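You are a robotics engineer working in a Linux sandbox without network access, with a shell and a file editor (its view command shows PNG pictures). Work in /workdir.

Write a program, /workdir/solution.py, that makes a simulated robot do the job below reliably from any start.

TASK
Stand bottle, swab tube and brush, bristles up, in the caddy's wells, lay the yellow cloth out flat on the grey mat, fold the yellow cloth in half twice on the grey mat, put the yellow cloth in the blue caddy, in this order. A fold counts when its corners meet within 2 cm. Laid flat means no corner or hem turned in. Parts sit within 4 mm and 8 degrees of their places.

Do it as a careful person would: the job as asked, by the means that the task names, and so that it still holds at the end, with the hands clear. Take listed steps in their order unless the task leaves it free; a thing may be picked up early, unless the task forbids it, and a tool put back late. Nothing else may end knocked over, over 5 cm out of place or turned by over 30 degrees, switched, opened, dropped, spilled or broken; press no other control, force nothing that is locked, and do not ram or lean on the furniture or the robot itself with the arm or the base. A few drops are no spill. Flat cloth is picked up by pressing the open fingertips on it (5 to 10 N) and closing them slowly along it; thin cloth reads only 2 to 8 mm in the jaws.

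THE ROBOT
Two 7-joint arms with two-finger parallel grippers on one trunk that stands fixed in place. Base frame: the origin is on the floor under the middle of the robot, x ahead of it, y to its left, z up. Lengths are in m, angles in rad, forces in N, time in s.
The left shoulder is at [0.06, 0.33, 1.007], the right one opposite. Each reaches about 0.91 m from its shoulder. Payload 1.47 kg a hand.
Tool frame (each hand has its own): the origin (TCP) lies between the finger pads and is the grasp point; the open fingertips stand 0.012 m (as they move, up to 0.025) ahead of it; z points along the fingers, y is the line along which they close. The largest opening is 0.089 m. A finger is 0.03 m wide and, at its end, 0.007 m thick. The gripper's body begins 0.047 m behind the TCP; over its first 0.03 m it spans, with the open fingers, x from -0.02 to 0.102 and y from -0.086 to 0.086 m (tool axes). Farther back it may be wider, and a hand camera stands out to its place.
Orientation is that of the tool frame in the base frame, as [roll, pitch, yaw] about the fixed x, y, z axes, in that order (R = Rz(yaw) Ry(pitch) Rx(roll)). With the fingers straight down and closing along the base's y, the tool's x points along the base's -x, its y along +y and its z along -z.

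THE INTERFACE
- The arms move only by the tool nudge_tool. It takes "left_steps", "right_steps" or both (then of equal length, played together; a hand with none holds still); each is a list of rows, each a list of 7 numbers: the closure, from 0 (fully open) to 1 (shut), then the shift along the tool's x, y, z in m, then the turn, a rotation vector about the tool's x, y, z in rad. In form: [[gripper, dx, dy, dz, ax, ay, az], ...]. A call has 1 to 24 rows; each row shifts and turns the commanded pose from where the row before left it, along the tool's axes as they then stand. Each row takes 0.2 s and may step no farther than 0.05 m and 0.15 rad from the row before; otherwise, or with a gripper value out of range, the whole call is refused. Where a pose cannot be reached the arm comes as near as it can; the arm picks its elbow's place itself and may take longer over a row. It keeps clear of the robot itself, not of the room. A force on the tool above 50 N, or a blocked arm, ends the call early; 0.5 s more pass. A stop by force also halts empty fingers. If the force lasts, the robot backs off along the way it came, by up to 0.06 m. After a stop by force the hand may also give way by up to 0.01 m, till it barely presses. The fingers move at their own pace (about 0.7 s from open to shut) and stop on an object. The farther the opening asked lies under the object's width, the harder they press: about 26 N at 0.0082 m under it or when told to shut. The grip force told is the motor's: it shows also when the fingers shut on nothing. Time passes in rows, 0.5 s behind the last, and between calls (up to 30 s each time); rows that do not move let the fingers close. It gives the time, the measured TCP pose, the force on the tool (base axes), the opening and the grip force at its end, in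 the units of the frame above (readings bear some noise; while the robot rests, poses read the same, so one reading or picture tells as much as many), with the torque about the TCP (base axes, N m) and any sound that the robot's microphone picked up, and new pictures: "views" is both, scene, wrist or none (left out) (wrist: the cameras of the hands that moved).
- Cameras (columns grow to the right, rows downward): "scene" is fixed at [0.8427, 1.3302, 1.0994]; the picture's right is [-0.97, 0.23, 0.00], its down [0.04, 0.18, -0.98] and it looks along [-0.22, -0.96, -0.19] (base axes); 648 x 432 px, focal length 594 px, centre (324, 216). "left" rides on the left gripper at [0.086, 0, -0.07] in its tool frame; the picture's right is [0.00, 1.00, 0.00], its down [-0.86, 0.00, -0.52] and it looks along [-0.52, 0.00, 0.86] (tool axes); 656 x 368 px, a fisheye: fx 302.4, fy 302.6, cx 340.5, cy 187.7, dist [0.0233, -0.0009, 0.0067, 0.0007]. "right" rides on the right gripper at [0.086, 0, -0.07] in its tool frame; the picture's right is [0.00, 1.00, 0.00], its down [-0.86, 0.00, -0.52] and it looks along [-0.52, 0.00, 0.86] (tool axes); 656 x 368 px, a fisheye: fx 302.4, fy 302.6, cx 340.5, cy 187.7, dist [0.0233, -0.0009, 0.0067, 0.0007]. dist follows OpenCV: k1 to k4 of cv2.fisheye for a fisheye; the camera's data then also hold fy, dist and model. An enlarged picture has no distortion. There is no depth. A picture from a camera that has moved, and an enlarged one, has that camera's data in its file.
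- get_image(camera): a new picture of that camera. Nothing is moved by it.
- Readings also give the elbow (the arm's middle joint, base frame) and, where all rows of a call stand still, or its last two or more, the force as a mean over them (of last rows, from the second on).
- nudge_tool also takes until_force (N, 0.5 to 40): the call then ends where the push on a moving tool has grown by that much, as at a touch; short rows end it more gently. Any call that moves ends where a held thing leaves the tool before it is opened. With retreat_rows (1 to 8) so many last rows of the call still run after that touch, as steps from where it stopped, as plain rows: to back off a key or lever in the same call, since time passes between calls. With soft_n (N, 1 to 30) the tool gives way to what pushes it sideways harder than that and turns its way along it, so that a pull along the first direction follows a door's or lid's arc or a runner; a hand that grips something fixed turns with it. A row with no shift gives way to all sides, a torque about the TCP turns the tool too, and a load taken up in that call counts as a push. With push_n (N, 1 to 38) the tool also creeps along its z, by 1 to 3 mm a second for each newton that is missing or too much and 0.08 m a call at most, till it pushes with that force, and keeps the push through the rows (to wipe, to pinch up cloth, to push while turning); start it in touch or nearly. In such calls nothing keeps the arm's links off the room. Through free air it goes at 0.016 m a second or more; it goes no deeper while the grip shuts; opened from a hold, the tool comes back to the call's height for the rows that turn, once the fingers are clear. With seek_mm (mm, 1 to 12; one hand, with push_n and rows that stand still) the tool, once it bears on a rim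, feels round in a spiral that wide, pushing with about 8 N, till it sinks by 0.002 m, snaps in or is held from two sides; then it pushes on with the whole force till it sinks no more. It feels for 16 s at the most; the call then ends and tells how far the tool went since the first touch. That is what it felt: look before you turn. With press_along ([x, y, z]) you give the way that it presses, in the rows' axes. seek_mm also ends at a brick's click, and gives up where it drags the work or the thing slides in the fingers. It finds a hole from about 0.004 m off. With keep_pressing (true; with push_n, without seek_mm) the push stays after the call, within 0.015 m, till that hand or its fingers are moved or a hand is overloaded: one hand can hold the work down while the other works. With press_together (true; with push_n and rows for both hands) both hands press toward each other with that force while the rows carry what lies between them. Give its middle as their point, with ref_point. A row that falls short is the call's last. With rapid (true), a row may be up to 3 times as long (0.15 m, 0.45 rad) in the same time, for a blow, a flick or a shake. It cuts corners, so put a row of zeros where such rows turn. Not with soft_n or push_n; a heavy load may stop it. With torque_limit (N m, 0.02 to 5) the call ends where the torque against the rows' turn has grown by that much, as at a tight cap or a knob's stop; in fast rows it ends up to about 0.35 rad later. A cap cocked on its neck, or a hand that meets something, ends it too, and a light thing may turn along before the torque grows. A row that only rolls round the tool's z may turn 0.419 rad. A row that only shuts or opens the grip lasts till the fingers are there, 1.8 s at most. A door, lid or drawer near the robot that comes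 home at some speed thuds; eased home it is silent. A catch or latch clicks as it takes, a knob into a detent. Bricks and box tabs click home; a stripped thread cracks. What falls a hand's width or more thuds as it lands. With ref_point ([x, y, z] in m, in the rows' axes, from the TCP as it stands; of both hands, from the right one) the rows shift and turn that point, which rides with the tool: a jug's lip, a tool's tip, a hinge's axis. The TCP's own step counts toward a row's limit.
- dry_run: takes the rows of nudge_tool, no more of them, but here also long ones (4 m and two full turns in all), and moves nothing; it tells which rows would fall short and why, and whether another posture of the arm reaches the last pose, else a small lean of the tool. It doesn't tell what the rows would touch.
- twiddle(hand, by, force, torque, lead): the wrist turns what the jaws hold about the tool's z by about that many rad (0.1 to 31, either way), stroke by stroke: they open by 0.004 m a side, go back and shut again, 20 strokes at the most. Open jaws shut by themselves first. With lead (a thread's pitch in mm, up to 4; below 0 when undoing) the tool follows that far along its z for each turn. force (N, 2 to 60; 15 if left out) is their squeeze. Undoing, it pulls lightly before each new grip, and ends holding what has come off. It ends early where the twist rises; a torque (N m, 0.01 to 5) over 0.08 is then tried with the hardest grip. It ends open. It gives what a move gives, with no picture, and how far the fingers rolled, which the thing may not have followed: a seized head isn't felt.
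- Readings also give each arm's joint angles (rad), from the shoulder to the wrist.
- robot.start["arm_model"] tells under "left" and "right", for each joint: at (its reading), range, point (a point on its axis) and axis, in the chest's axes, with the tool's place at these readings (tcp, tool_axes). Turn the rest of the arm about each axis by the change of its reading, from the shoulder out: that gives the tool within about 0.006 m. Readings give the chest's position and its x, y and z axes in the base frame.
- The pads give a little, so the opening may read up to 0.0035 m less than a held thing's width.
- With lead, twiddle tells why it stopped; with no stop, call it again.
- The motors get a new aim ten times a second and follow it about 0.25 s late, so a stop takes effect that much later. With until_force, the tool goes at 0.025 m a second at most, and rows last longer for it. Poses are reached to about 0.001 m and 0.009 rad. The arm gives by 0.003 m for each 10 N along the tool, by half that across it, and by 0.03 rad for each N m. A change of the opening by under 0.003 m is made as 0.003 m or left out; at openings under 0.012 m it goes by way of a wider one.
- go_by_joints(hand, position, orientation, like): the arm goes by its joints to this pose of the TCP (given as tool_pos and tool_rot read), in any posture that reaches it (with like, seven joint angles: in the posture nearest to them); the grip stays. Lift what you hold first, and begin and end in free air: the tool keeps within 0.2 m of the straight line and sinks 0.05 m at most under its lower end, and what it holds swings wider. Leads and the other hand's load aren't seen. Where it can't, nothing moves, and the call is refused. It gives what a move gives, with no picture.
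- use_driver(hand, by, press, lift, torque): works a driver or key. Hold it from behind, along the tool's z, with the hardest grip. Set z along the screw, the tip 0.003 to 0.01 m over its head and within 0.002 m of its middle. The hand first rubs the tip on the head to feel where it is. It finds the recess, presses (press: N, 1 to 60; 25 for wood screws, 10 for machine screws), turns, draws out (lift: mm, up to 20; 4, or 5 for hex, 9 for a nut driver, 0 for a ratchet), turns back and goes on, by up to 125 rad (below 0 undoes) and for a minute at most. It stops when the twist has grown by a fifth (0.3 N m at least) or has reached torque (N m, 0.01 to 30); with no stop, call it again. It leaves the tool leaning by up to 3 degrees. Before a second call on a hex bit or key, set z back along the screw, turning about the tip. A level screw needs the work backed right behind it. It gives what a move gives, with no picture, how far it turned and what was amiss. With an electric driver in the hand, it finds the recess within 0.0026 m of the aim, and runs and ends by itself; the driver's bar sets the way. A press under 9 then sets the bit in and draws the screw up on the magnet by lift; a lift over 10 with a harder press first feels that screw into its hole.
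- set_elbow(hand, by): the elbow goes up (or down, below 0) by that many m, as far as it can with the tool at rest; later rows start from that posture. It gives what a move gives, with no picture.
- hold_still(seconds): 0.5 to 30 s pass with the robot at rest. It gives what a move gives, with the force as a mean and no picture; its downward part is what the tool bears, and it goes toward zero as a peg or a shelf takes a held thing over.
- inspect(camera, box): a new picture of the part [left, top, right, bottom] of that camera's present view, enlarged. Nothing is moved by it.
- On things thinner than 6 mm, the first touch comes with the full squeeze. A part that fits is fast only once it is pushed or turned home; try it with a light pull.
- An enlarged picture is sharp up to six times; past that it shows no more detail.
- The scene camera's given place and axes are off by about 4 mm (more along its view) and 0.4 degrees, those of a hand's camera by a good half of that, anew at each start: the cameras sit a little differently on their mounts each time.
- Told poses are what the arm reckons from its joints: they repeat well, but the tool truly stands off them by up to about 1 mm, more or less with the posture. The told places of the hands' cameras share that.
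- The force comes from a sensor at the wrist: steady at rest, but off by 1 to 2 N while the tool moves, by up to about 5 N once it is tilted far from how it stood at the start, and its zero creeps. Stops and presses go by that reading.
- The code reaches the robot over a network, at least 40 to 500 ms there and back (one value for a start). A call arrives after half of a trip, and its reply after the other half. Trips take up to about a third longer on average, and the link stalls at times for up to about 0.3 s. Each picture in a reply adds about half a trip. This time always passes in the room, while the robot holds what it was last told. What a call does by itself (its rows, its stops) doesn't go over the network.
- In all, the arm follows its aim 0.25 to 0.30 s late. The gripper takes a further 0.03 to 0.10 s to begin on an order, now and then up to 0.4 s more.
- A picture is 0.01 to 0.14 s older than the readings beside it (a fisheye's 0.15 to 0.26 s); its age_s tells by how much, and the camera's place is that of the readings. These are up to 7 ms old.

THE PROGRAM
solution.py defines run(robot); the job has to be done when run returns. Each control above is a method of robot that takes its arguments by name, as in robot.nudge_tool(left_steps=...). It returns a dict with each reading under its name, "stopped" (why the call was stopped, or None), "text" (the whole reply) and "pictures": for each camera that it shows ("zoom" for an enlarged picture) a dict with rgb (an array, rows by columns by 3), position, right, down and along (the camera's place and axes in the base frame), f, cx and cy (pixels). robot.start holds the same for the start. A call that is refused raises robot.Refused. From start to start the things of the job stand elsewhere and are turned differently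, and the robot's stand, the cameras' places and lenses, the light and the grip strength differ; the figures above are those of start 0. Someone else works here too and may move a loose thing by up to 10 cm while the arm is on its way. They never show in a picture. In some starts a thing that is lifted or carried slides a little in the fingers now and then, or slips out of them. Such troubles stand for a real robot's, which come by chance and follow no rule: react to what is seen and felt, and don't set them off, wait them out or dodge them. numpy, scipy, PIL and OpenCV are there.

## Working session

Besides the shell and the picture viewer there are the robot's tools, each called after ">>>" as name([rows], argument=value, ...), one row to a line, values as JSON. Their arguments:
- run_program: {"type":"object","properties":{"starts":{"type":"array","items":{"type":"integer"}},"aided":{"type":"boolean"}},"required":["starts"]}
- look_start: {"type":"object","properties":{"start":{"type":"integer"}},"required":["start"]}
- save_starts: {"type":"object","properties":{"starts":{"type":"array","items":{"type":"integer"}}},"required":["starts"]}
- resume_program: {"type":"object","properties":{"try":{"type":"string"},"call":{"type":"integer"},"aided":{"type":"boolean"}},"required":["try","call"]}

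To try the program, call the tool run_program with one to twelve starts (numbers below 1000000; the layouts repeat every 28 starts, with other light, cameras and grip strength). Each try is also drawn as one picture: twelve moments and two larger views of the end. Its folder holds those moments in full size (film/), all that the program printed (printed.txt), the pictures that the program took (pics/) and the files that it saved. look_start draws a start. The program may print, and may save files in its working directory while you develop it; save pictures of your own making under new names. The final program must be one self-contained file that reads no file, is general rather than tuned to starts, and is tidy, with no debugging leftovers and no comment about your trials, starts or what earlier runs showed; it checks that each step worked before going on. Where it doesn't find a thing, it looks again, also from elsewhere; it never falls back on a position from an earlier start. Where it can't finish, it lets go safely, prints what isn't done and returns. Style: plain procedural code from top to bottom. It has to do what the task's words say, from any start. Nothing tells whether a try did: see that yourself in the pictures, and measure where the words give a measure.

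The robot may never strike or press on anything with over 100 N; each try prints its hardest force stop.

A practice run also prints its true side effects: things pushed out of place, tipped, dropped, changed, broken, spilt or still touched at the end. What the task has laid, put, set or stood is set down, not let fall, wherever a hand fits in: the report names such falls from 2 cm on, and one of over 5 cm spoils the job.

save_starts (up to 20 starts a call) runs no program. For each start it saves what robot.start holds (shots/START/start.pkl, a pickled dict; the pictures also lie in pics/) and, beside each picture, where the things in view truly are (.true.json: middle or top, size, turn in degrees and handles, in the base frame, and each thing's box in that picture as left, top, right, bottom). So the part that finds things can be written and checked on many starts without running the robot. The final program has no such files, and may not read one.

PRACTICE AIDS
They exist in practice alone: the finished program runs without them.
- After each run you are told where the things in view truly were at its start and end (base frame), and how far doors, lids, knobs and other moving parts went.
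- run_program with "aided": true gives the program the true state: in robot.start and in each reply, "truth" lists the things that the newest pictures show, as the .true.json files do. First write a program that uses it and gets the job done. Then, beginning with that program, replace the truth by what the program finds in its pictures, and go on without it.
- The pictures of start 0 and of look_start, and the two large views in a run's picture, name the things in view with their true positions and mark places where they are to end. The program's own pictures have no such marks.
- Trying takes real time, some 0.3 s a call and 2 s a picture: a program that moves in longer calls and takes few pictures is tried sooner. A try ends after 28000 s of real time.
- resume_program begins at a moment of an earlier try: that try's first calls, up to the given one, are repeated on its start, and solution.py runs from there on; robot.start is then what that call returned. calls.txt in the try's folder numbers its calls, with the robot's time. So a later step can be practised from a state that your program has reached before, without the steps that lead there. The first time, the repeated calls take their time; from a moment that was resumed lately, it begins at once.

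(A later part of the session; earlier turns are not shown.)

```bash
cd /workdir; sed -n 250,480p src/cloth_move.py; cat src/cdev.py src/dev.py src/c17.py src/c20.py
```

```text
def spread_by_one(view):
    """Trail the cloth by its likeliest corner, then lay it out by that and a tip one hem away; False if no corner can be taken."""
    found = [t for t in view["tips"] if easy_side("left", t, 1)]
    if not found:
        return False
    first = min(found, key=lambda t: t["doubt"] + 25 * max(norm(t["at"] - SHOULDER["left"][:2]), 0.62))
    print('  first', first["at"], round(first["doubt"], 1))  # DEV
    park("right")
    if pinch("left", first, easy_side("left", first, 1), (DEPTH + 0.003, 0.045, 0.055)) and trail():
        GRIP["right"] = 0.0
        travel("right", *view_pose("right", on_mat(-0.14, -0.06), 0.42, 0.1), rest=2)
        view, held = see_cloth(picture("right"), on_mat(0, 0), 0.3), fingertips("left")[:2]
        snap('k')  # DEV
        found = [t for t in (tips(view) if view else []) if 0.205 < norm(t["at"] - held) < 0.345 and easy_side("right", t, -1)]
        print('  kite', [(t["at"], round(norm(t["at"] - held), 3), round(float(t["doubt"]), 1)) for t in found])  # DEV
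        second = min(found, key=lambda t: t["doubt"] + 45 * abs(norm(t["at"] - held) - 0.255), default=None)
        if second and pinch("right", second, easy_side("right", second, -1), (DEPTH + 0.003, 0.045, 0.055)):
            lay_out(cross(held - second["at"], second["inward"]) > 0)
    return True


def shake_out(view):
    """Lift the cloth by its top layer and put it down on the mat, so that it falls open in a new way."""
    depth = ndimage.distance_transform_edt(view["mask"])
    spots = places(view, depth > 0.6 * depth.max())[::40]
    for hand in HANDS:
        for xy in sorted(spots, key=lambda xy: norm(xy - spots.mean(0))):
            inward = toward(outward(hand, xy) - np.pi / 2)
            edge = {"at": xy - 0.02 * inward, "inward": inward}
            if pinch_pose(hand, edge, 1, 0.05):
                park(other(hand))
                if pinch(hand, edge, 1, (0.05, 0.06)) and draw([{hand: hold_pose(hand, fingertips(hand)[:2], 0.3, heading_of(hand))}]) and hand == "left":
                    trail()
                return
    raise Trouble("the yellow cloth is out of reach")


def smooth(square, corners):
    """Press on the tips at both ends of a hem and slide them to the corners of a square on the mat; False if they are too far off."""
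    if None in corners:
        return False
    mat = WORLD["mat"]
    turn = np.clip(square[2] - mat[2], -0.05, 0.05)
    room = (MAT - SIDE * (np.cos(turn) + abs(np.sin(turn)))) / 2 - 0.012
    middle = np.clip((square[:2] - mat[:2]) @ toward(mat[2] + vec(0, np.pi / 2)), -room, room)
    goals = corners_of(vec(on_mat(*middle), mat[2] + turn))
    moves = [goal["at"] - tip["at"] for tip, goal in zip(corners, goals)]
    print('  strokes', [np.round(m * 1000) for m in moves])  # DEV
    hem = min(({"right": 0, "left": 3}, {"right": 1, "left": 2}), key=lambda hem: sum(moves[k] @ goals[k]["inward"] - norm(moves[k]) / 2 for k in hem.values()))
    grips = {}
    for hand, k in hem.items():
        ends = [c[k]["at"] + 0.002 * goals[k]["inward"] for c in (corners, goals)]
        far = max(ends, key=lambda xy: norm(xy - SHOULDER[hand][:2]))
        grip = touch_pose(hand, far, bearing(goals[k]["inward"]) + SIGN[hand] * np.pi / 2, 0.003)
        if grip is None or norm(moves[k]) > 0.06:
            return False
        grips[hand] = (grip[0] + vec(ends[0] - far, 0), grip[1])
    for hand, (p, R) in grips.items():
        GRIP[hand] = closure(0.003)
        travel(hand, p + 0.03 * UP, R)
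        touch_down(hand, p, R)
    move({h: [(pose(h)[0] + vec(moves[k], 0), pose(h)[1])] for h, k in hem.items()}, step=0.005, push_n=4)
    lift(HANDS)
    return True


# ---------------------------------------------------------------- folding the cloth and putting it away

def fold_lengthwise(square):
    """Pinch up the cloth's middle line with both hands, let the halves hang together and lay them down; False if it was lost."""
    opening, turn, ahead = 0.04, square[2], toward(WORLD["mat"][2])
    hems = {h: square[:2] + SIGN[h] * SIDE / 2 * toward(turn + np.pi / 2) for h in ("right", "left")}
    grips = {h: touch_pose(h, hems[h] + 0.02 * unit(square[:2] - hems[h]), turn - SIGN[h] * np.pi / 2, opening) for h in hems}
    for hand, grip in grips.items():
        view = grip and hover(hand, *grip)
        if view is None or np.linalg.norm(view["line"] - hems[hand], axis=1).min() > 0.012:
            return False
    for hand, (p, R) in grips.items():
        GRIP[hand] = closure(opening)
        touch_down(hand, p, R)
    jaws(HANDS, closure(opening), rows=2, push_n=7)
    jaws(HANDS, 1.0, rows=9, push_n=7)
    show('ridge')  # DEV
    middle = (fingertips("left") + fingertips("right"))[:2] / 2
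    half, drop = norm(fingertips("left") - fingertips("right")) / 2 - 0.001, (SIDE - opening) / 2

    def both(xy, height, turn=WORLD["mat"][2], roll=0.0):
        rolled = rotv(roll * np.cross(vec(ahead, 0), UP))
        return {h: hold_pose(h, xy + SIGN[h] * half * toward(turn + np.pi / 2), height, turn - SIGN[h] * np.pi / 2, 0, rolled) for h in HANDS}

    end = on_mat(-0.15 + opening / 2, 0)
    way = ((drop + 0.01, drop + 0.025, 0), (drop + 0.01, drop, 0), (0.09, 0.085, 0.1), (0.04, 0.04, 0.2), (0, 0.012, 0.3))
    if not (draw([both(middle, 0.012, turn)]) and draw([both(middle, 0.08, turn), both(middle, drop + 0.025)])
            and draw([both(end + back * ahead, height, roll=roll) for back, height, roll in way])):
        return False
    release(HANDS, 0.012)
    WORLD["cloth"] = end + 0.06 * ahead
    return True


def pat(hand, xy, way, height):
    """Sweep a curled edge outward along way, at a height over the mat, and press it flat at xy."""
    grip = next(filter(None, (touch_pose(hand, xy, bearing(way) + side * np.pi / 2, 0.003) for side in np.sign(cross(way, xy - SHOULDER[hand][:2])) * vec(1, -1))), None)
    if grip is not None:
        p, R = grip
        make_room(hand, p)
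        GRIP[hand] = closure(0.003)
        travel(hand, p + vec(-0.045 * way, 0.04), R, over=0.07 if norm(pose(hand)[0] - p) < 0.15 else 0.17)
        move({hand: [(p + vec(-0.04 * way, height), R), (p + vec(-0.015 * way, height), R), (p + (height + 0.003) * UP, R)]}, step=0.006)
        go(hand, p - 0.004 * UP, R, step=0.004, until_force=4)
        lift([hand])


def lower_and_release():
    """Give up a fold: bring both hands straight down to the mat and open them."""
    move({h: [(pose(h)[0] - max(fingertips(h)[2] - WORLD["table"] - 0.03, 0) * UP, pose(h)[1])] for h in HANDS}, step=0.02)
    release(HANDS)


def fold_across(view):
    """Fold the right end of the once folded cloth on to its left end, a hand at each corner; False if it was not carried over."""
    middle, ahead, left, size = folded_box(view)
    end = {"at": middle - (size[1] / 2 - 0.002) * left, "inward": left, "thick": 0.0021}
    # The near hand leans far forward, which keeps its body away from the other hand's.
    tilts, rolls = {"left": 0.0, "right": 1.0}, {"left": 0.8, "right": 0.4}
    places = {"left": size[0] / 2 - 0.034, "right": 0.018 - size[0] / 2}
    grips = {h: pinch_pose(h, dict(end, at=end["at"] + places[h] * ahead, tilt=tilts[h]), -1) for h in HANDS}
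    view = None not in grips.values() and hover("left", *grips["left"])
    if not view or np.linalg.norm(view["line"] - end["at"] - places["left"] * ahead, axis=1).min() > 0.008:
        return False
    p, R = grips["right"]
    GRIP["right"] = 0.0
    travel("right", p + vec(-0.09 * ahead, 0.04), R, over=0.12)
    go("right", p + 0.04 * UP, R, rest=1)
    done = norm(pose("right")[0] - p) < 0.045
    if done:
        nip(grips, end, DEPTH + OFF)
        starts, run = {h: fingertips(h)[:2] for h in HANDS}, SIDE - 2 * DEPTH - VAR['short']

        def both(t):
            """The hands turn over with the cloth, so that the pinched hem falls open outward."""
            along, height = run / 2 * (1 - np.cos(t) * (1 - 0.08 * np.sin(t))), 0.013 + 0.017 * t / np.pi + 0.095 * np.sin(t)
            turn = np.clip(t / 1.5 - 0.7, 0, 1) * vec(-ahead, 0)
            return {h: hold_pose(h, starts[h] + along * left, height, bearing(ahead), tilts[h], rotv(rolls[h] * turn)) for h in HANDS}

        done = draw([{h: (pose(h)[0] + 0.008 * UP, pose(h)[1]) for h in HANDS}], rest=1) and draw([both(t) for t in np.linspace(0.2, np.pi, 12)], 0.02, rest=1)
        cl('down'); show('down')  # DEV
    if done:
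        glide({h: 0.025 * pose(h)[1][:, 1] * np.sign(pose(h)[1][1, 1]) for h in HANDS}, closure(0.05), 4)
        move({h: [(within_reach(h, pose(h)[0] + vec(0.04 * left, 0.02), pose(h)[1]), pose(h)[1])] for h in HANDS}, step=0.012)
        lift(HANDS)
        cl('folded')  # DEV
    elif GRIP["right"] == 1:
        lower_and_release()
    shift("right", vec(-0.08 * ahead - 0.05 * left, 0.0))
    park("right")
    if done:
        for x in (0.018 - size[0] / 2, size[0] / 2 - 0.022):
            pat("left", middle + x * ahead + (size[1] / 2 - VAR['pat']) * left, left)
            cl('patted')  # DEV
        WORLD.update(cloth=middle + SIDE / 4 * left, diagonal=unit(ahead + left))
    return done


def lies_in_tray(view):
    middle, ahead = tray()
    return np.abs((view["line"] - middle) @ toward(bearing(ahead) + vec(0, np.pi / 2))).max() < 0.104


def stow(view):
    """Take the folded cloth by the corner where its folds meet and draw it over the caddy's wall into the tray; False if it is out of reach."""
    middle, ahead, left, size = folded_box(view)
    out = max((a * size[0] / 2 * ahead + b * size[1] / 2 * left for a in (-1, 1) for b in (-1, 1)), key=lambda v: -v @ WORLD["diagonal"])
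    corner, inward, opening = middle + out, -unit(out), 0.06
    park("left")
    find_wells_again()
    grip = touch_pose("right", corner + 0.014 * inward, bearing(inward), opening)
    if grip is None:
        return False
    view = hover("right", *grip)
    if view is None or abs(((view["line"] - corner) @ inward).min() - 0.004) > 0.012 or abs(cross(view["middle"] - corner, inward)) > 0.02:
        print('   moved?', view and (((view["line"] - corner) @ inward).min(), cross(view["middle"] - corner, inward)))  # DEV
        return True
    GRIP["right"] = closure(opening)
    touch_down("right", *grip)
    jaws("right", GRIP["right"], rows=2, push_n=4)
    jaws("right", 1.0, rows=12, push_n=4)
    show('corner', 'right')  # DEV
    goal, ahead = tray()
    left = ahead[::-1] * [-1, 1]
    way = ((-0.035, 0.28, 0.03, 1.1), (-0.008, 0.2, 0.05, 1.25), (0.006, 0.14, 0.065, 1.25), (0.01, 0.07, 0.085, 1.2), (0, 0.01, 0.08, 0.9),
           (-0.04, -0.04, 0.045, 0.7), (-0.072, -0.072, 0.016, 0.7))
    way = [spot for spot in way[:-1] if spot[1] < (corner - goal) @ left] + [way[-1]]
    draw([{"right": hold_pose("right", goal + x * ahead + y * left, height, bearing(ahead) + turn)} for x, y, height, turn in way], 0.02, rest=1)
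    cl('in tray')  # DEV
    WORLD.update(diagonal=toward(heading_of("right")), cloth=fingertips("right")[:2] + 0.09 * toward(heading_of("right")))
    if fingertips("right")[2] < WORLD["table"] + 0.045:
        jaws("right", closure(0.03), rows=4)
        lift(["right"])
    return True


def put_cloth_away():
    """Look at the cloth and take the next step that its state calls for, till it lies folded in the tray."""
    WORLD.update(cloth=WORLD["heap"][:, :2].mean(0) if len(WORLD["heap"]) else on_mat(0, 0), heap=np.zeros((0, 4)))
    folds, strokes, stale = 0, 0, 0
    for _ in range(45):
        view = find_cloth()
        snap('o'); print(f'LOOK folds {folds} area {view["area"] / SIDE ** 2:.3f} t={NOW["time"]:.0f}')  # DEV
        square = fit_square(view)
        corners = [tip_near(view["tips"], corner, 0.07) for corner in corners_of(square)]
        packed = folds == 2 and lies_folded(view, 2)
        if packed and lies_in_tray(view):
            return
        if packed:
            folds = 2 if stow(view) else 3
        elif folds == 1 and lies_folded(view, 1) and margin_on_mat(view["line"]) > 0:
            folds += fold_across(view)
        elif lies_flat(view, corners):
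            folds, strokes, stale = int(fold_lengthwise(square)), 0, 0
        elif view["area"] > 0.8 * SIDE ** 2 and strokes < 3 and smooth(square, corners):
            strokes += 1
        else:
            stuck = folds > 0 or stale >= 4 and view["area"] < 0.7 * SIDE ** 2
            if stuck or not (spread_by_two(view) or spread_by_one(view)):
                shake_out(view)
            folds, strokes, stale = 0, 0, 0 if stuck else stale + 1
        put_down()
    raise Trouble("the yellow cloth did not come to lie folded in the caddy")
LAST={'n':0}
_picture=picture
def picture(hand):
    LAST['cam']=_picture(hand); return LAST['cam']

def cl(tag):
    t=truth('cloth')
    if t:
        c=np.array(t['own_corners'])
        d={f'{i}{j}':int(round(1000*norm(c[i]-c[j]))) for i in range(4) for j in range(i+1,4)}
        print('  @'+tag,'open',t.get('lies_open'),'top',t.get('top_z'),str(np.round(c*1000-[0,0,740]).astype(int).tolist()).replace(' ',''),{k:v for k,v in d.items() if v<70} or '')
    return t

def snap(tag):
    LAST['n']+=1; tag=f"{LAST['n']:02d}{tag}"
    t = cl(tag)
    _pk.dump((LAST['cam'], t, {h: pose(h) for h in HANDS}), open(f'snap_{tag}.pkl', 'wb'))

def side_view(tag, p, half=0.09):
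    cam=RIG.setdefault('scene', None) or call('get_image',camera='scene')['pictures']['scene']; RIG['scene']=cam
    d=vec(p)-cam['position']; z=d@cam['along']; u=cam['cx']+cam['f']*(d@cam['right'])/z; v=cam['cy']+cam['f']*(d@cam['down'])/z; h=half*cam['f']/z
    im=call('inspect',camera='scene',box=[int(u-h),int(v-h*0.66),int(u+h),int(v+h*0.66)])['pictures']['zoom']['rgb']
    RIG['n']=RIG.get('n',0)+1
    im=cv2.resize(np.ascontiguousarray(im[...,::-1]),(480,320)); cv2.putText(im,tag,(3,14),0,0.5,(255,0,255),1)
    cv2.imwrite(f"sv_{RIG['n']:02d}.png",im); cl(tag)

def cloth_only(mat_y):
    WORLD.update(edge=0.495,mat=vec(0.71,mat_y,0),done=[],things={},heap=np.array([[0.75,0.41,0,0]]),
                 wells=np.array([[0.783,-0.178,0.78],[0.783,-0.2475,0.78],[0.783,-0.308,0.78]])+[0,mat_y-0.08,0])

def hand_view(tag,hand):
    im=picture(hand)['rgb']; RIG['n']=RIG.get('n',0)+1
    im=cv2.resize(np.ascontiguousarray(im[100:340,160:520,::-1]),(480,320)); cv2.putText(im,tag+' '+hand,(3,14),0,0.5,(255,0,255),1)
    cv2.imwrite(f"sv_{RIG['n']:02d}.png",im)

VAR={}
def start_number():
    T={0:(785,421),1:(766,458),2:(773,434),3:(779,399),4:(768,396),5:(767,403),6:(791,406),7:(773,410),8:(743,467),9:(757,437),10:(758,416),11:(774,381),12:(773,393),13:(772,382),14:(798,386),15:(788,373),16:(804,421),17:(791,380),18:(791,410),19:(752,379),20:(749,373),21:(754,369),22:(779,403),23:(769,402),24:(753,368),25:(749,443),26:(723,397),27:(762,438)}
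    c=np.array(truth('cloth')['centre'][:2])*1000
    return min(T,key=lambda k:norm(c-T[k]))

def which(robot):
    T={3: [112.6, 111.6, 109.2, 97.4, 98.5, 93.4], 23: [133.1, 129.9, 122.4, 125.3, 123.1, 115.4], 93: [106.8, 97.7, 90.2, 112.8, 104.7, 96.1], 8: [137.9, 127.4, 119.5, 108.9, 101.5, 93.7], 42: [106.7, 102.0, 96.3, 86.4, 76.9, 69.7], 5: [109.2, 101.3, 94.6, 117.9, 110.3, 98.5], 17: [130.9, 122.0, 115.6, 93.6, 86.7, 83.6], 98: [140.4, 135.0, 126.5, 96.0, 86.9, 79.1], 26: [123.3, 120.0, 115.6, 117.3, 108.8, 98.0], 27: [112.5, 107.4, 100.7, 123.7, 116.6, 111.1], 21: [157.7, 150.6, 141.0, 120.6, 115.3, 105.9], 9: [130.8, 122.8, 110.7, 127.0, 122.1, 113.6], 2: [148.7, 136.2, 124.7, 101.3, 87.4, 78.1], 70: [117.4, 112.4, 103.6, 84.5, 78.7, 72.8], 11: [146.6, 134.9, 125.6, 114.8, 103.1, 93.5], 25: [149.7, 138.4, 124.3, 134.8, 127.5, 120.2], 13: [137.9, 136.0, 130.0, 106.8, 102.8, 97.0], 6: [125.9, 120.8, 113.7, 90.2, 84.4, 75.6], 14: [149.0, 141.0, 127.2, 142.3, 133.4, 120.5], 19: [151.5, 135.1, 126.3, 112.7, 101.4, 93.9], 65: [162.6, 154.2, 138.5, 100.6, 95.8, 88.0], 29: [148.7, 146.2, 134.9, 166.1, 158.9, 146.5], 60: [151.7, 146.4, 129.0, 101.3, 96.7, 91.2], 30: [134.0, 128.4, 119.9, 107.5, 101.4, 94.9], 24: [119.5, 112.2, 104.0, 114.1, 106.3, 96.1], 7: [145.0, 131.2, 112.4, 129.2, 121.5, 107.5], 0: [152.9, 147.9, 135.5, 155.9, 144.3, 131.0], 31: [153.7, 144.8, 128.1, 129.1, 117.1, 101.7], 22: [144.0, 135.5, 125.9, 142.1, 129.2, 116.8], 20: [139.0, 126.2, 109.6, 118.3, 107.8, 94.6], 10: [113.7, 113.9, 113.0, 114.9, 112.0, 105.7], 18: [139.9, 132.1, 119.2, 112.7, 109.7, 103.4], 15: [135.5, 132.6, 125.7, 95.9, 90.7, 83.1], 32: [126.7, 118.7, 115.2, 106.5, 101.4, 100.7], 47: [134.6, 128.5, 120.5, 79.2, 74.7, 70.3], 88: [112.7, 108.6, 101.3, 120.1, 108.4, 93.8], 37: [113.7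, 107.2, 96.1, 128.9, 119.2, 103.8], 12: [117.1, 107.6, 92.9, 113.3, 102.1, 89.3], 16: [124.1, 123.4, 116.8, 115.8, 110.9, 95.8], 50: [124.4, 117.5, 108.7, 122.7, 117.1, 108.7], 78: [112.1, 106.9, 94.6, 98.3, 85.0, 70.8], 4: [132.4, 123.8, 114.4, 89.1, 83.9, 77.1], 1: [131.3, 121.2, 108.7, 120.0, 108.2, 97.2], 28: [125.2, 123.6, 119.1, 123.7, 122.1, 112.4]}
    v=np.hstack([robot.start['pictures'][c]['rgb'].mean((0,1)) for c in ('scene','left')])
    return min(T,key=lambda k:norm(T[k]-v))
import pickle as _pk, time as _tm, os as _os
np.set_printoptions(precision=4, suppress=True, linewidth=200)

_print=print
def print(*a):
    with open('log.txt','a') as f: _print(*a,file=f)


def show(tag, hand=None):
    s = f"[{NOW['time']:.1f}] {tag} stop={(NOW.get('stopped') or '')[:70]}"
    for h in ([hand] if hand else HANDS):
        s += f" | {h[0]} p={pose(h)[0]} w={width(h):.4f} gf={NOW[h+'_gripper_force']} F={NOW[h+'_ft_force']}"
    print(s)


def truth(name):
    for t in NOW.get("truth", []) or []:
        if name in t["name"]:
            return t


def cl(tag):
    t=truth('cloth')
    if t: print('   ',tag,'own',str(t.get('own_corners')).replace(' ',''),'open',t.get('lies_open'),'top',t.get('top_z'), {k:v for k,v in t.items() if k not in ('name','centre','corners','own_corners','lies_open','top_z','box')} or '')
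    return t


def dev_begin(robot, **world):
    RIG.update(robot=robot, left=np.zeros(7), right=np.zeros(7))
    NOW.update(robot.start)
    WORLD.update(table=0.74, table_doubt=0.001)
    WORLD.update(world)
    for h in HANDS:
        GRIP[h] = 1.0 if NOW[h + "_gripper_force"] > 4 else float(np.clip(1 - NOW[h + "_gripper_width"] / OPEN, 0, 1))
def state():
    view = find_cloth(); snap('o'); square = fit_square(view)
    return view, square, [tip_near(view["tips"], corner, 0.07) for corner in corners_of(square)]

def run(robot):
    dev_begin(robot); t0=_tm.time()
    cloth_only(0.08); WORLD.update(heap=np.zeros((0,4)), cloth=vec(0.66,0.08))
    VAR.update(short=0.024,pat=0.012,ruffle=0.2)
    try:
        view,square,corners=state()
        if not lies_folded(view,1) or not fold_across(view): raise Trouble('fold 2')
        view,square,corners=state(); lies_folded(view,2)
        stow(view); put_down()
        view,square,corners=state(); lies_folded(view,2); print(lies_in_tray(view))
    except Trouble as e:
        _print('TROUBLE',e)
    print('real',_tm.time()-t0)
def state():
    view = find_cloth(); snap('o'); square = fit_square(view)
    corners=[tip_near(view["tips"], corner, 0.07) for corner in corners_of(square)]; lies_flat(view,corners)
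    return view, square, corners

def run(robot):
    dev_begin(robot); t0=_tm.time()
    cloth_only(0.08); WORLD.update(heap=np.zeros((0,4)), cloth=vec(0.7,0.08))
    view,square,corners=state()
    if pinch("right", corners[1], -1, (DEPTH, 0.04, 0.052)) and pinch("left", corners[2], 1, (DEPTH, 0.04, 0.052)):
        lay_out(True,True)
    put_down()
    view,square,corners=state()
    for k,(tip,goal) in enumerate(zip(corners,corners_of(square))):
        if tip is None or tip['doubt']>2.5:
            pat('left' if k>1 else 'right', goal['at']+0.01*goal['inward'], -goal['inward'], 0.005); cl(f'pat{k}')
    view,square,corners=state()
    for _ in range(2):
        if lies_flat(view,corners): break
        smooth(square,corners); view,square,corners=state()
    print('real',_tm.time()-t0)
```

```bash
cd /workdir; cat src/bench.py
```

```text
# ---------------------------------------------------------------- the caddy and the mat

BLOCK = 0.04  # height of the caddy's block of wells
WELL_AT = np.array([0.0695, 0.0, -0.06])  # bottle, tube and brush well along that block
WELL_RADIUS = np.array([0.021, 0.0142, 0.008])
TRAY_BACK = 0.136  # from the row of wells to the middle of the tray
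CADDY = (0.272, 0.216)
MAT = 0.356
BENCH = (np.array([0.74, 0.1]), np.array([0.3, 0.66]))  # middle and half size of the region searched


def rim_contrast(view, shade, middles, radius):
    """How much darker the picture gets across circles about middles; poor if any side lacks the step."""
    ring = toward(np.linspace(0, 2 * np.pi, 48, endpoint=False)).T
    gap = max(0.0008, 1.2 * view["res"])
    outer, inner = (middles[..., None, :] + (radius + d) * ring for d in (gap, -gap))
    step = np.clip(sample(view, shade, outer) - sample(view, shade, inner), -0.3, 0.45)
    return (step * (sample(view, view["seen"], outer) > 0.5)).mean(-1)


def blue_shade(view):
    return cv2.GaussianBlur(np.log(view["rgb"][..., 2] + 0.03), (0, 0), 0.0003 / view["res"])


def spot_wells(cam):
    """Search a wide view for the row of wells; returns their rough places with the rim's height, or None."""
    best = (0.1, None)
    for z in WORLD["table"] + BLOCK + np.array([0, -0.02, 0.02]):
        wide = top_view(cam, z, *BENCH, 0.003)
        for patch in patches(wide, coloured(wide, "blue"), 0.015)[:2]:
            middle = places(wide, patch).mean(0)
            view = top_view(cam, z, middle, 0.2, 0.001)
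            shade = blue_shade(view)
            inside = ndimage.binary_erosion(ndimage.binary_fill_holes(coloured(view, "blue")), iterations=8)
            fit = np.full((3, *inside.shape), -0.3, np.float32)
            for k in range(3):
                fit[k][inside] = rim_contrast(view, shade, places(view, inside), WELL_RADIUS[k])
            near = ndimage.maximum_filter(fit, (1, 5, 5))
            peaks = (fit[1] == near[1]) & (fit[1] > 0.06)
            ways = toward(np.linspace(0, 2 * np.pi, 240, endpoint=False)).T
            for xy in places(view, peaks):
                score = np.min([sample(view, near[k], xy + WELL_AT[k] * ways) for k in range(3)], 0)
                if score.max() > best[0]:
                    way = unit(ways[score > 0.98 * score.max()].mean(0))
                    best = (score.max(), np.array([vec(xy + at * way, z) for at in WELL_AT]))
    return best[1]


def fit_well(cam, guess, radius, within=0.008):
    """The middle of the well's rim near guess, or None."""
    view = top_view(cam, guess[2], guess, radius + within + 0.006, 0.00025)
    shade = blue_shade(view)
    offsets = np.arange(-within, within, 0.0006)
    grid = guess[:2] + np.dstack(np.meshgrid(offsets, offsets)).reshape(-1, 2)
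    start = vec(grid[np.argmax(rim_contrast(view, shade, grid, radius))], radius) * 1000
    found = optimize.minimize(lambda v: -rim_contrast(view, shade, v[:2] / 1000, v[2] / 1000), start, method="Nelder-Mead",
                              options={"initial_simplex": start + np.vstack([np.zeros(3), 0.5 * np.eye(3)]), "xatol": 0.02})
    ring = found.x[:2] / 1000 + (radius + 0.002) * toward(np.linspace(0, 6.2, 32)).T
    if -found.fun < 0.15 or abs(found.x[2] / 1000 - radius) > 0.0025 or sample(view, coloured(view, "blue"), ring).mean() < 0.8:
        return None
    return vec(found.x[:2] / 1000, guess[2])


def survey_poses(hand):
    """Wide views of the bench, the hand's own half first."""
    side = 1 if hand == "left" else -1
    for x, y, turn in ((0.61, 0.3, 0), (0.54, 0.16, 0), (0.70, 0.42, 0), (0.62, 0.05, -0.5), (0.56, 0.48, 0.3)):
        yield vec(x, 0.12 + side * y), 0.37, side * turn


def find_caddy(hand="right"):
    for xy, height, heading in survey_poses(hand):
        wells = spot_wells(look(hand, xy, height, heading))
        if wells is not None:
            return wells
    raise Trouble("the caddy was not found")


def calibrate_on_wells(hand="right"):
    """Look at the wells from several sides; solve for their places and for the error of the camera's mount."""
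    for _ in range(3):
        wells = find_caddy(hand)
        sights = []
        for k, height, turn in ((1, 0.27, 0.0), (0, 0.2, -0.95), (1, 0.19, 0.0), (2, 0.2, 0.95)):
            cam = look(hand, wells[k], height, outward(hand, wells[k]) + turn)
            found = [fit_well(cam, wells[j], WELL_RADIUS[j], 0.012) for j in range(3)]
            sights += [(cam, j, project(cam, found[j])) for j in range(3) if found[j] is not None]
        if len(sights) < 9:
            continue
        spread = vec([0.003] * 3, [0.005] * 3, 0.01)

        def misfit(v):
            points = np.column_stack([v[7:13].reshape(3, 2), np.full(3, v[13])])
            pixels = [project(corrected(cam, v[:7] * spread), points[j]) - uv for cam, j, uv in sights]
            return vec(*pixels, 0.5 * v[:7], (v[13] - WORLD["table"] - BLOCK) / WORLD["table_doubt"])

        found = optimize.least_squares(misfit, vec(np.zeros(7), wells[:, :2].ravel(), wells[0, 2]), loss="soft_l1", x_scale="jac")
        if np.percentile(np.abs(found.fun), 85) < 2:
            RIG[hand] = found.x[:7] * spread
            WORLD["wells"] = np.column_stack([found.x[7:13].reshape(3, 2), np.full(3, found.x[13])])
            print("calib", RIG[hand], WORLD["wells"], np.abs(found.fun).max(), len(sights))  # DEV
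            return
    raise Trouble("the caddy's wells could not be measured")


def tray():
    """The middle of the caddy's tray and the direction from there to the wells."""
    wells = WORLD["wells"][:, :2]
    row = unit(wells[0] - wells[2])
    ahead = vec(row[1], -row[0])
    return wells[1] + 0.0075 * row - TRAY_BACK * ahead, ahead


def find_wells_again(hand="right"):
    """Place the wells anew by the caddy's outline, which shows also when they are filled."""
    middle, ahead = tray()
    for xy, height, heading in [(middle + 0.02 * ahead, 0.37, 0.0), *survey_poses(hand)]:
        view = top_view(look(hand, xy, height, heading), WORLD["table"] + 0.03, *BENCH, 0.0015)
        for patch in patches(view, opened(view, coloured(view, "blue"), 0.003), 0.02):
            middle, way, length, breadth = box_of(places(view, patch))
            print('caddy box', middle, way, length, breadth)  # DEV
            if abs(length - CADDY[0]) < 0.02 and abs(breadth - CADDY[1]) < 0.02:
                ahead = way * np.sign(way @ ahead)
                WORLD["wells"][:, :2] = middle + (TRAY_BACK - 0.028) * ahead + np.outer(WELL_AT - 0.0075, [-ahead[1], ahead[0]])
                return
    raise Trouble("the caddy was not found")


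def fit_mat(cam):
    """Middle and turn of the grey mat, from the darker square on the white bench; None if it is not in view."""
    view = top_view(cam, WORLD["table"] + 0.002, *BENCH, 0.002)
    _, sat, val = cv2.split(cv2.cvtColor(view["rgb"], cv2.COLOR_RGB2HSV))
    shade = cv2.GaussianBlur(np.log(val + 0.03), (0, 0), 0.7)
    plain = view["seen"] & (sat < 0.25)
    along = np.linspace(-0.46, 0.46, 24) * MAT

    def edges(v, gap):
        middle, turn = v[..., None, :2], v[..., None, 2]
        steps = []
        for k in range(4):
            n = np.stack([np.cos(turn + k * np.pi / 2), np.sin(turn + k * np.pi / 2)], -1)
            line = middle + along[:, None] * (n[..., ::-1] * [-1, 1])
            outer, inner = line + (MAT / 2 + gap) * n, line + (MAT / 2 - gap) * n
            usable = (sample(view, plain, outer) > 0.9) & (sample(view, plain, inner) > 0.9)
            steps.append((np.clip(sample(view, shade, outer) - sample(view, shade, inner), -0.2, 0.35) * usable).mean(-1))
        return np.array(steps)

    axes = [np.arange(m - h + 0.15, m + h - 0.15, 0.012) for m, h in zip(*BENCH)] + [np.arange(-0.75, 0.8, 0.075)]
    grid = np.stack(np.meshgrid(*axes), -1).reshape(-1, 3)
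    v = grid[np.argmax(edges(grid, 0.012).sum(0))]
    for gap, size in ((0.008, 0.003), (0.004, 0.001)):
        grid = v + size * np.stack(np.meshgrid(*[np.arange(-4, 5)] * 3), -1).reshape(-1, 3) * [1, 1, 4]
        score = edges(grid, gap).sum(0)
        v = grid[score > 0.99 * score.max()].mean(0)
    return v if np.sort(edges(v, 0.005))[1] > 0.1 else None


def find_mat(hand="right"):
    """Find the mat, and the bench's near edge beside it."""
    for xy, height, heading in [(vec(0.68, 0.04), 0.38, 0.0), *survey_poses(hand)]:
        cam = look(hand, xy, height, heading)
        mat = fit_mat(cam)
        if mat is not None:
            view = top_view(cam, WORLD["table"], mat, 0.35, 0.003)
            white = patches(view, view["seen"] & (view["rgb"].min(2) > 0.72), 0.002)
            WORLD.update(mat=mat, edge=min([mat[0] - MAT / 2] + [np.percentile(places(view, m)[:, 0], 0.5) for m in white[:2]]))
            return
    raise Trouble("the grey mat was not found")


def on_mat(x, y):
    """The base-frame place of a point given from the mat's middle, along the mat's sides."""
    mat = WORLD["mat"]
    return mat[:2] + x * toward(mat[2]) + y * toward(mat[2] + np.pi / 2)


def feel_height(hand, xy):
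    """Touch the bare mat at xy with a fingertip; returns the height of its top."""
    GRIP[hand] = closure(0.022)
    R = lean(outward(hand, xy), 0)
    travel(hand, vec(xy, WORLD["table"] + 0.06), R)
    if not shift(hand, -0.07 * UP, step=0.005, until_force=4):
        raise Trouble("the mat was not felt where it was seen")
    z = pose(hand)[0][2] - tip_ahead(width(hand))
    shift(hand, 0.05 * UP)
    return z
```

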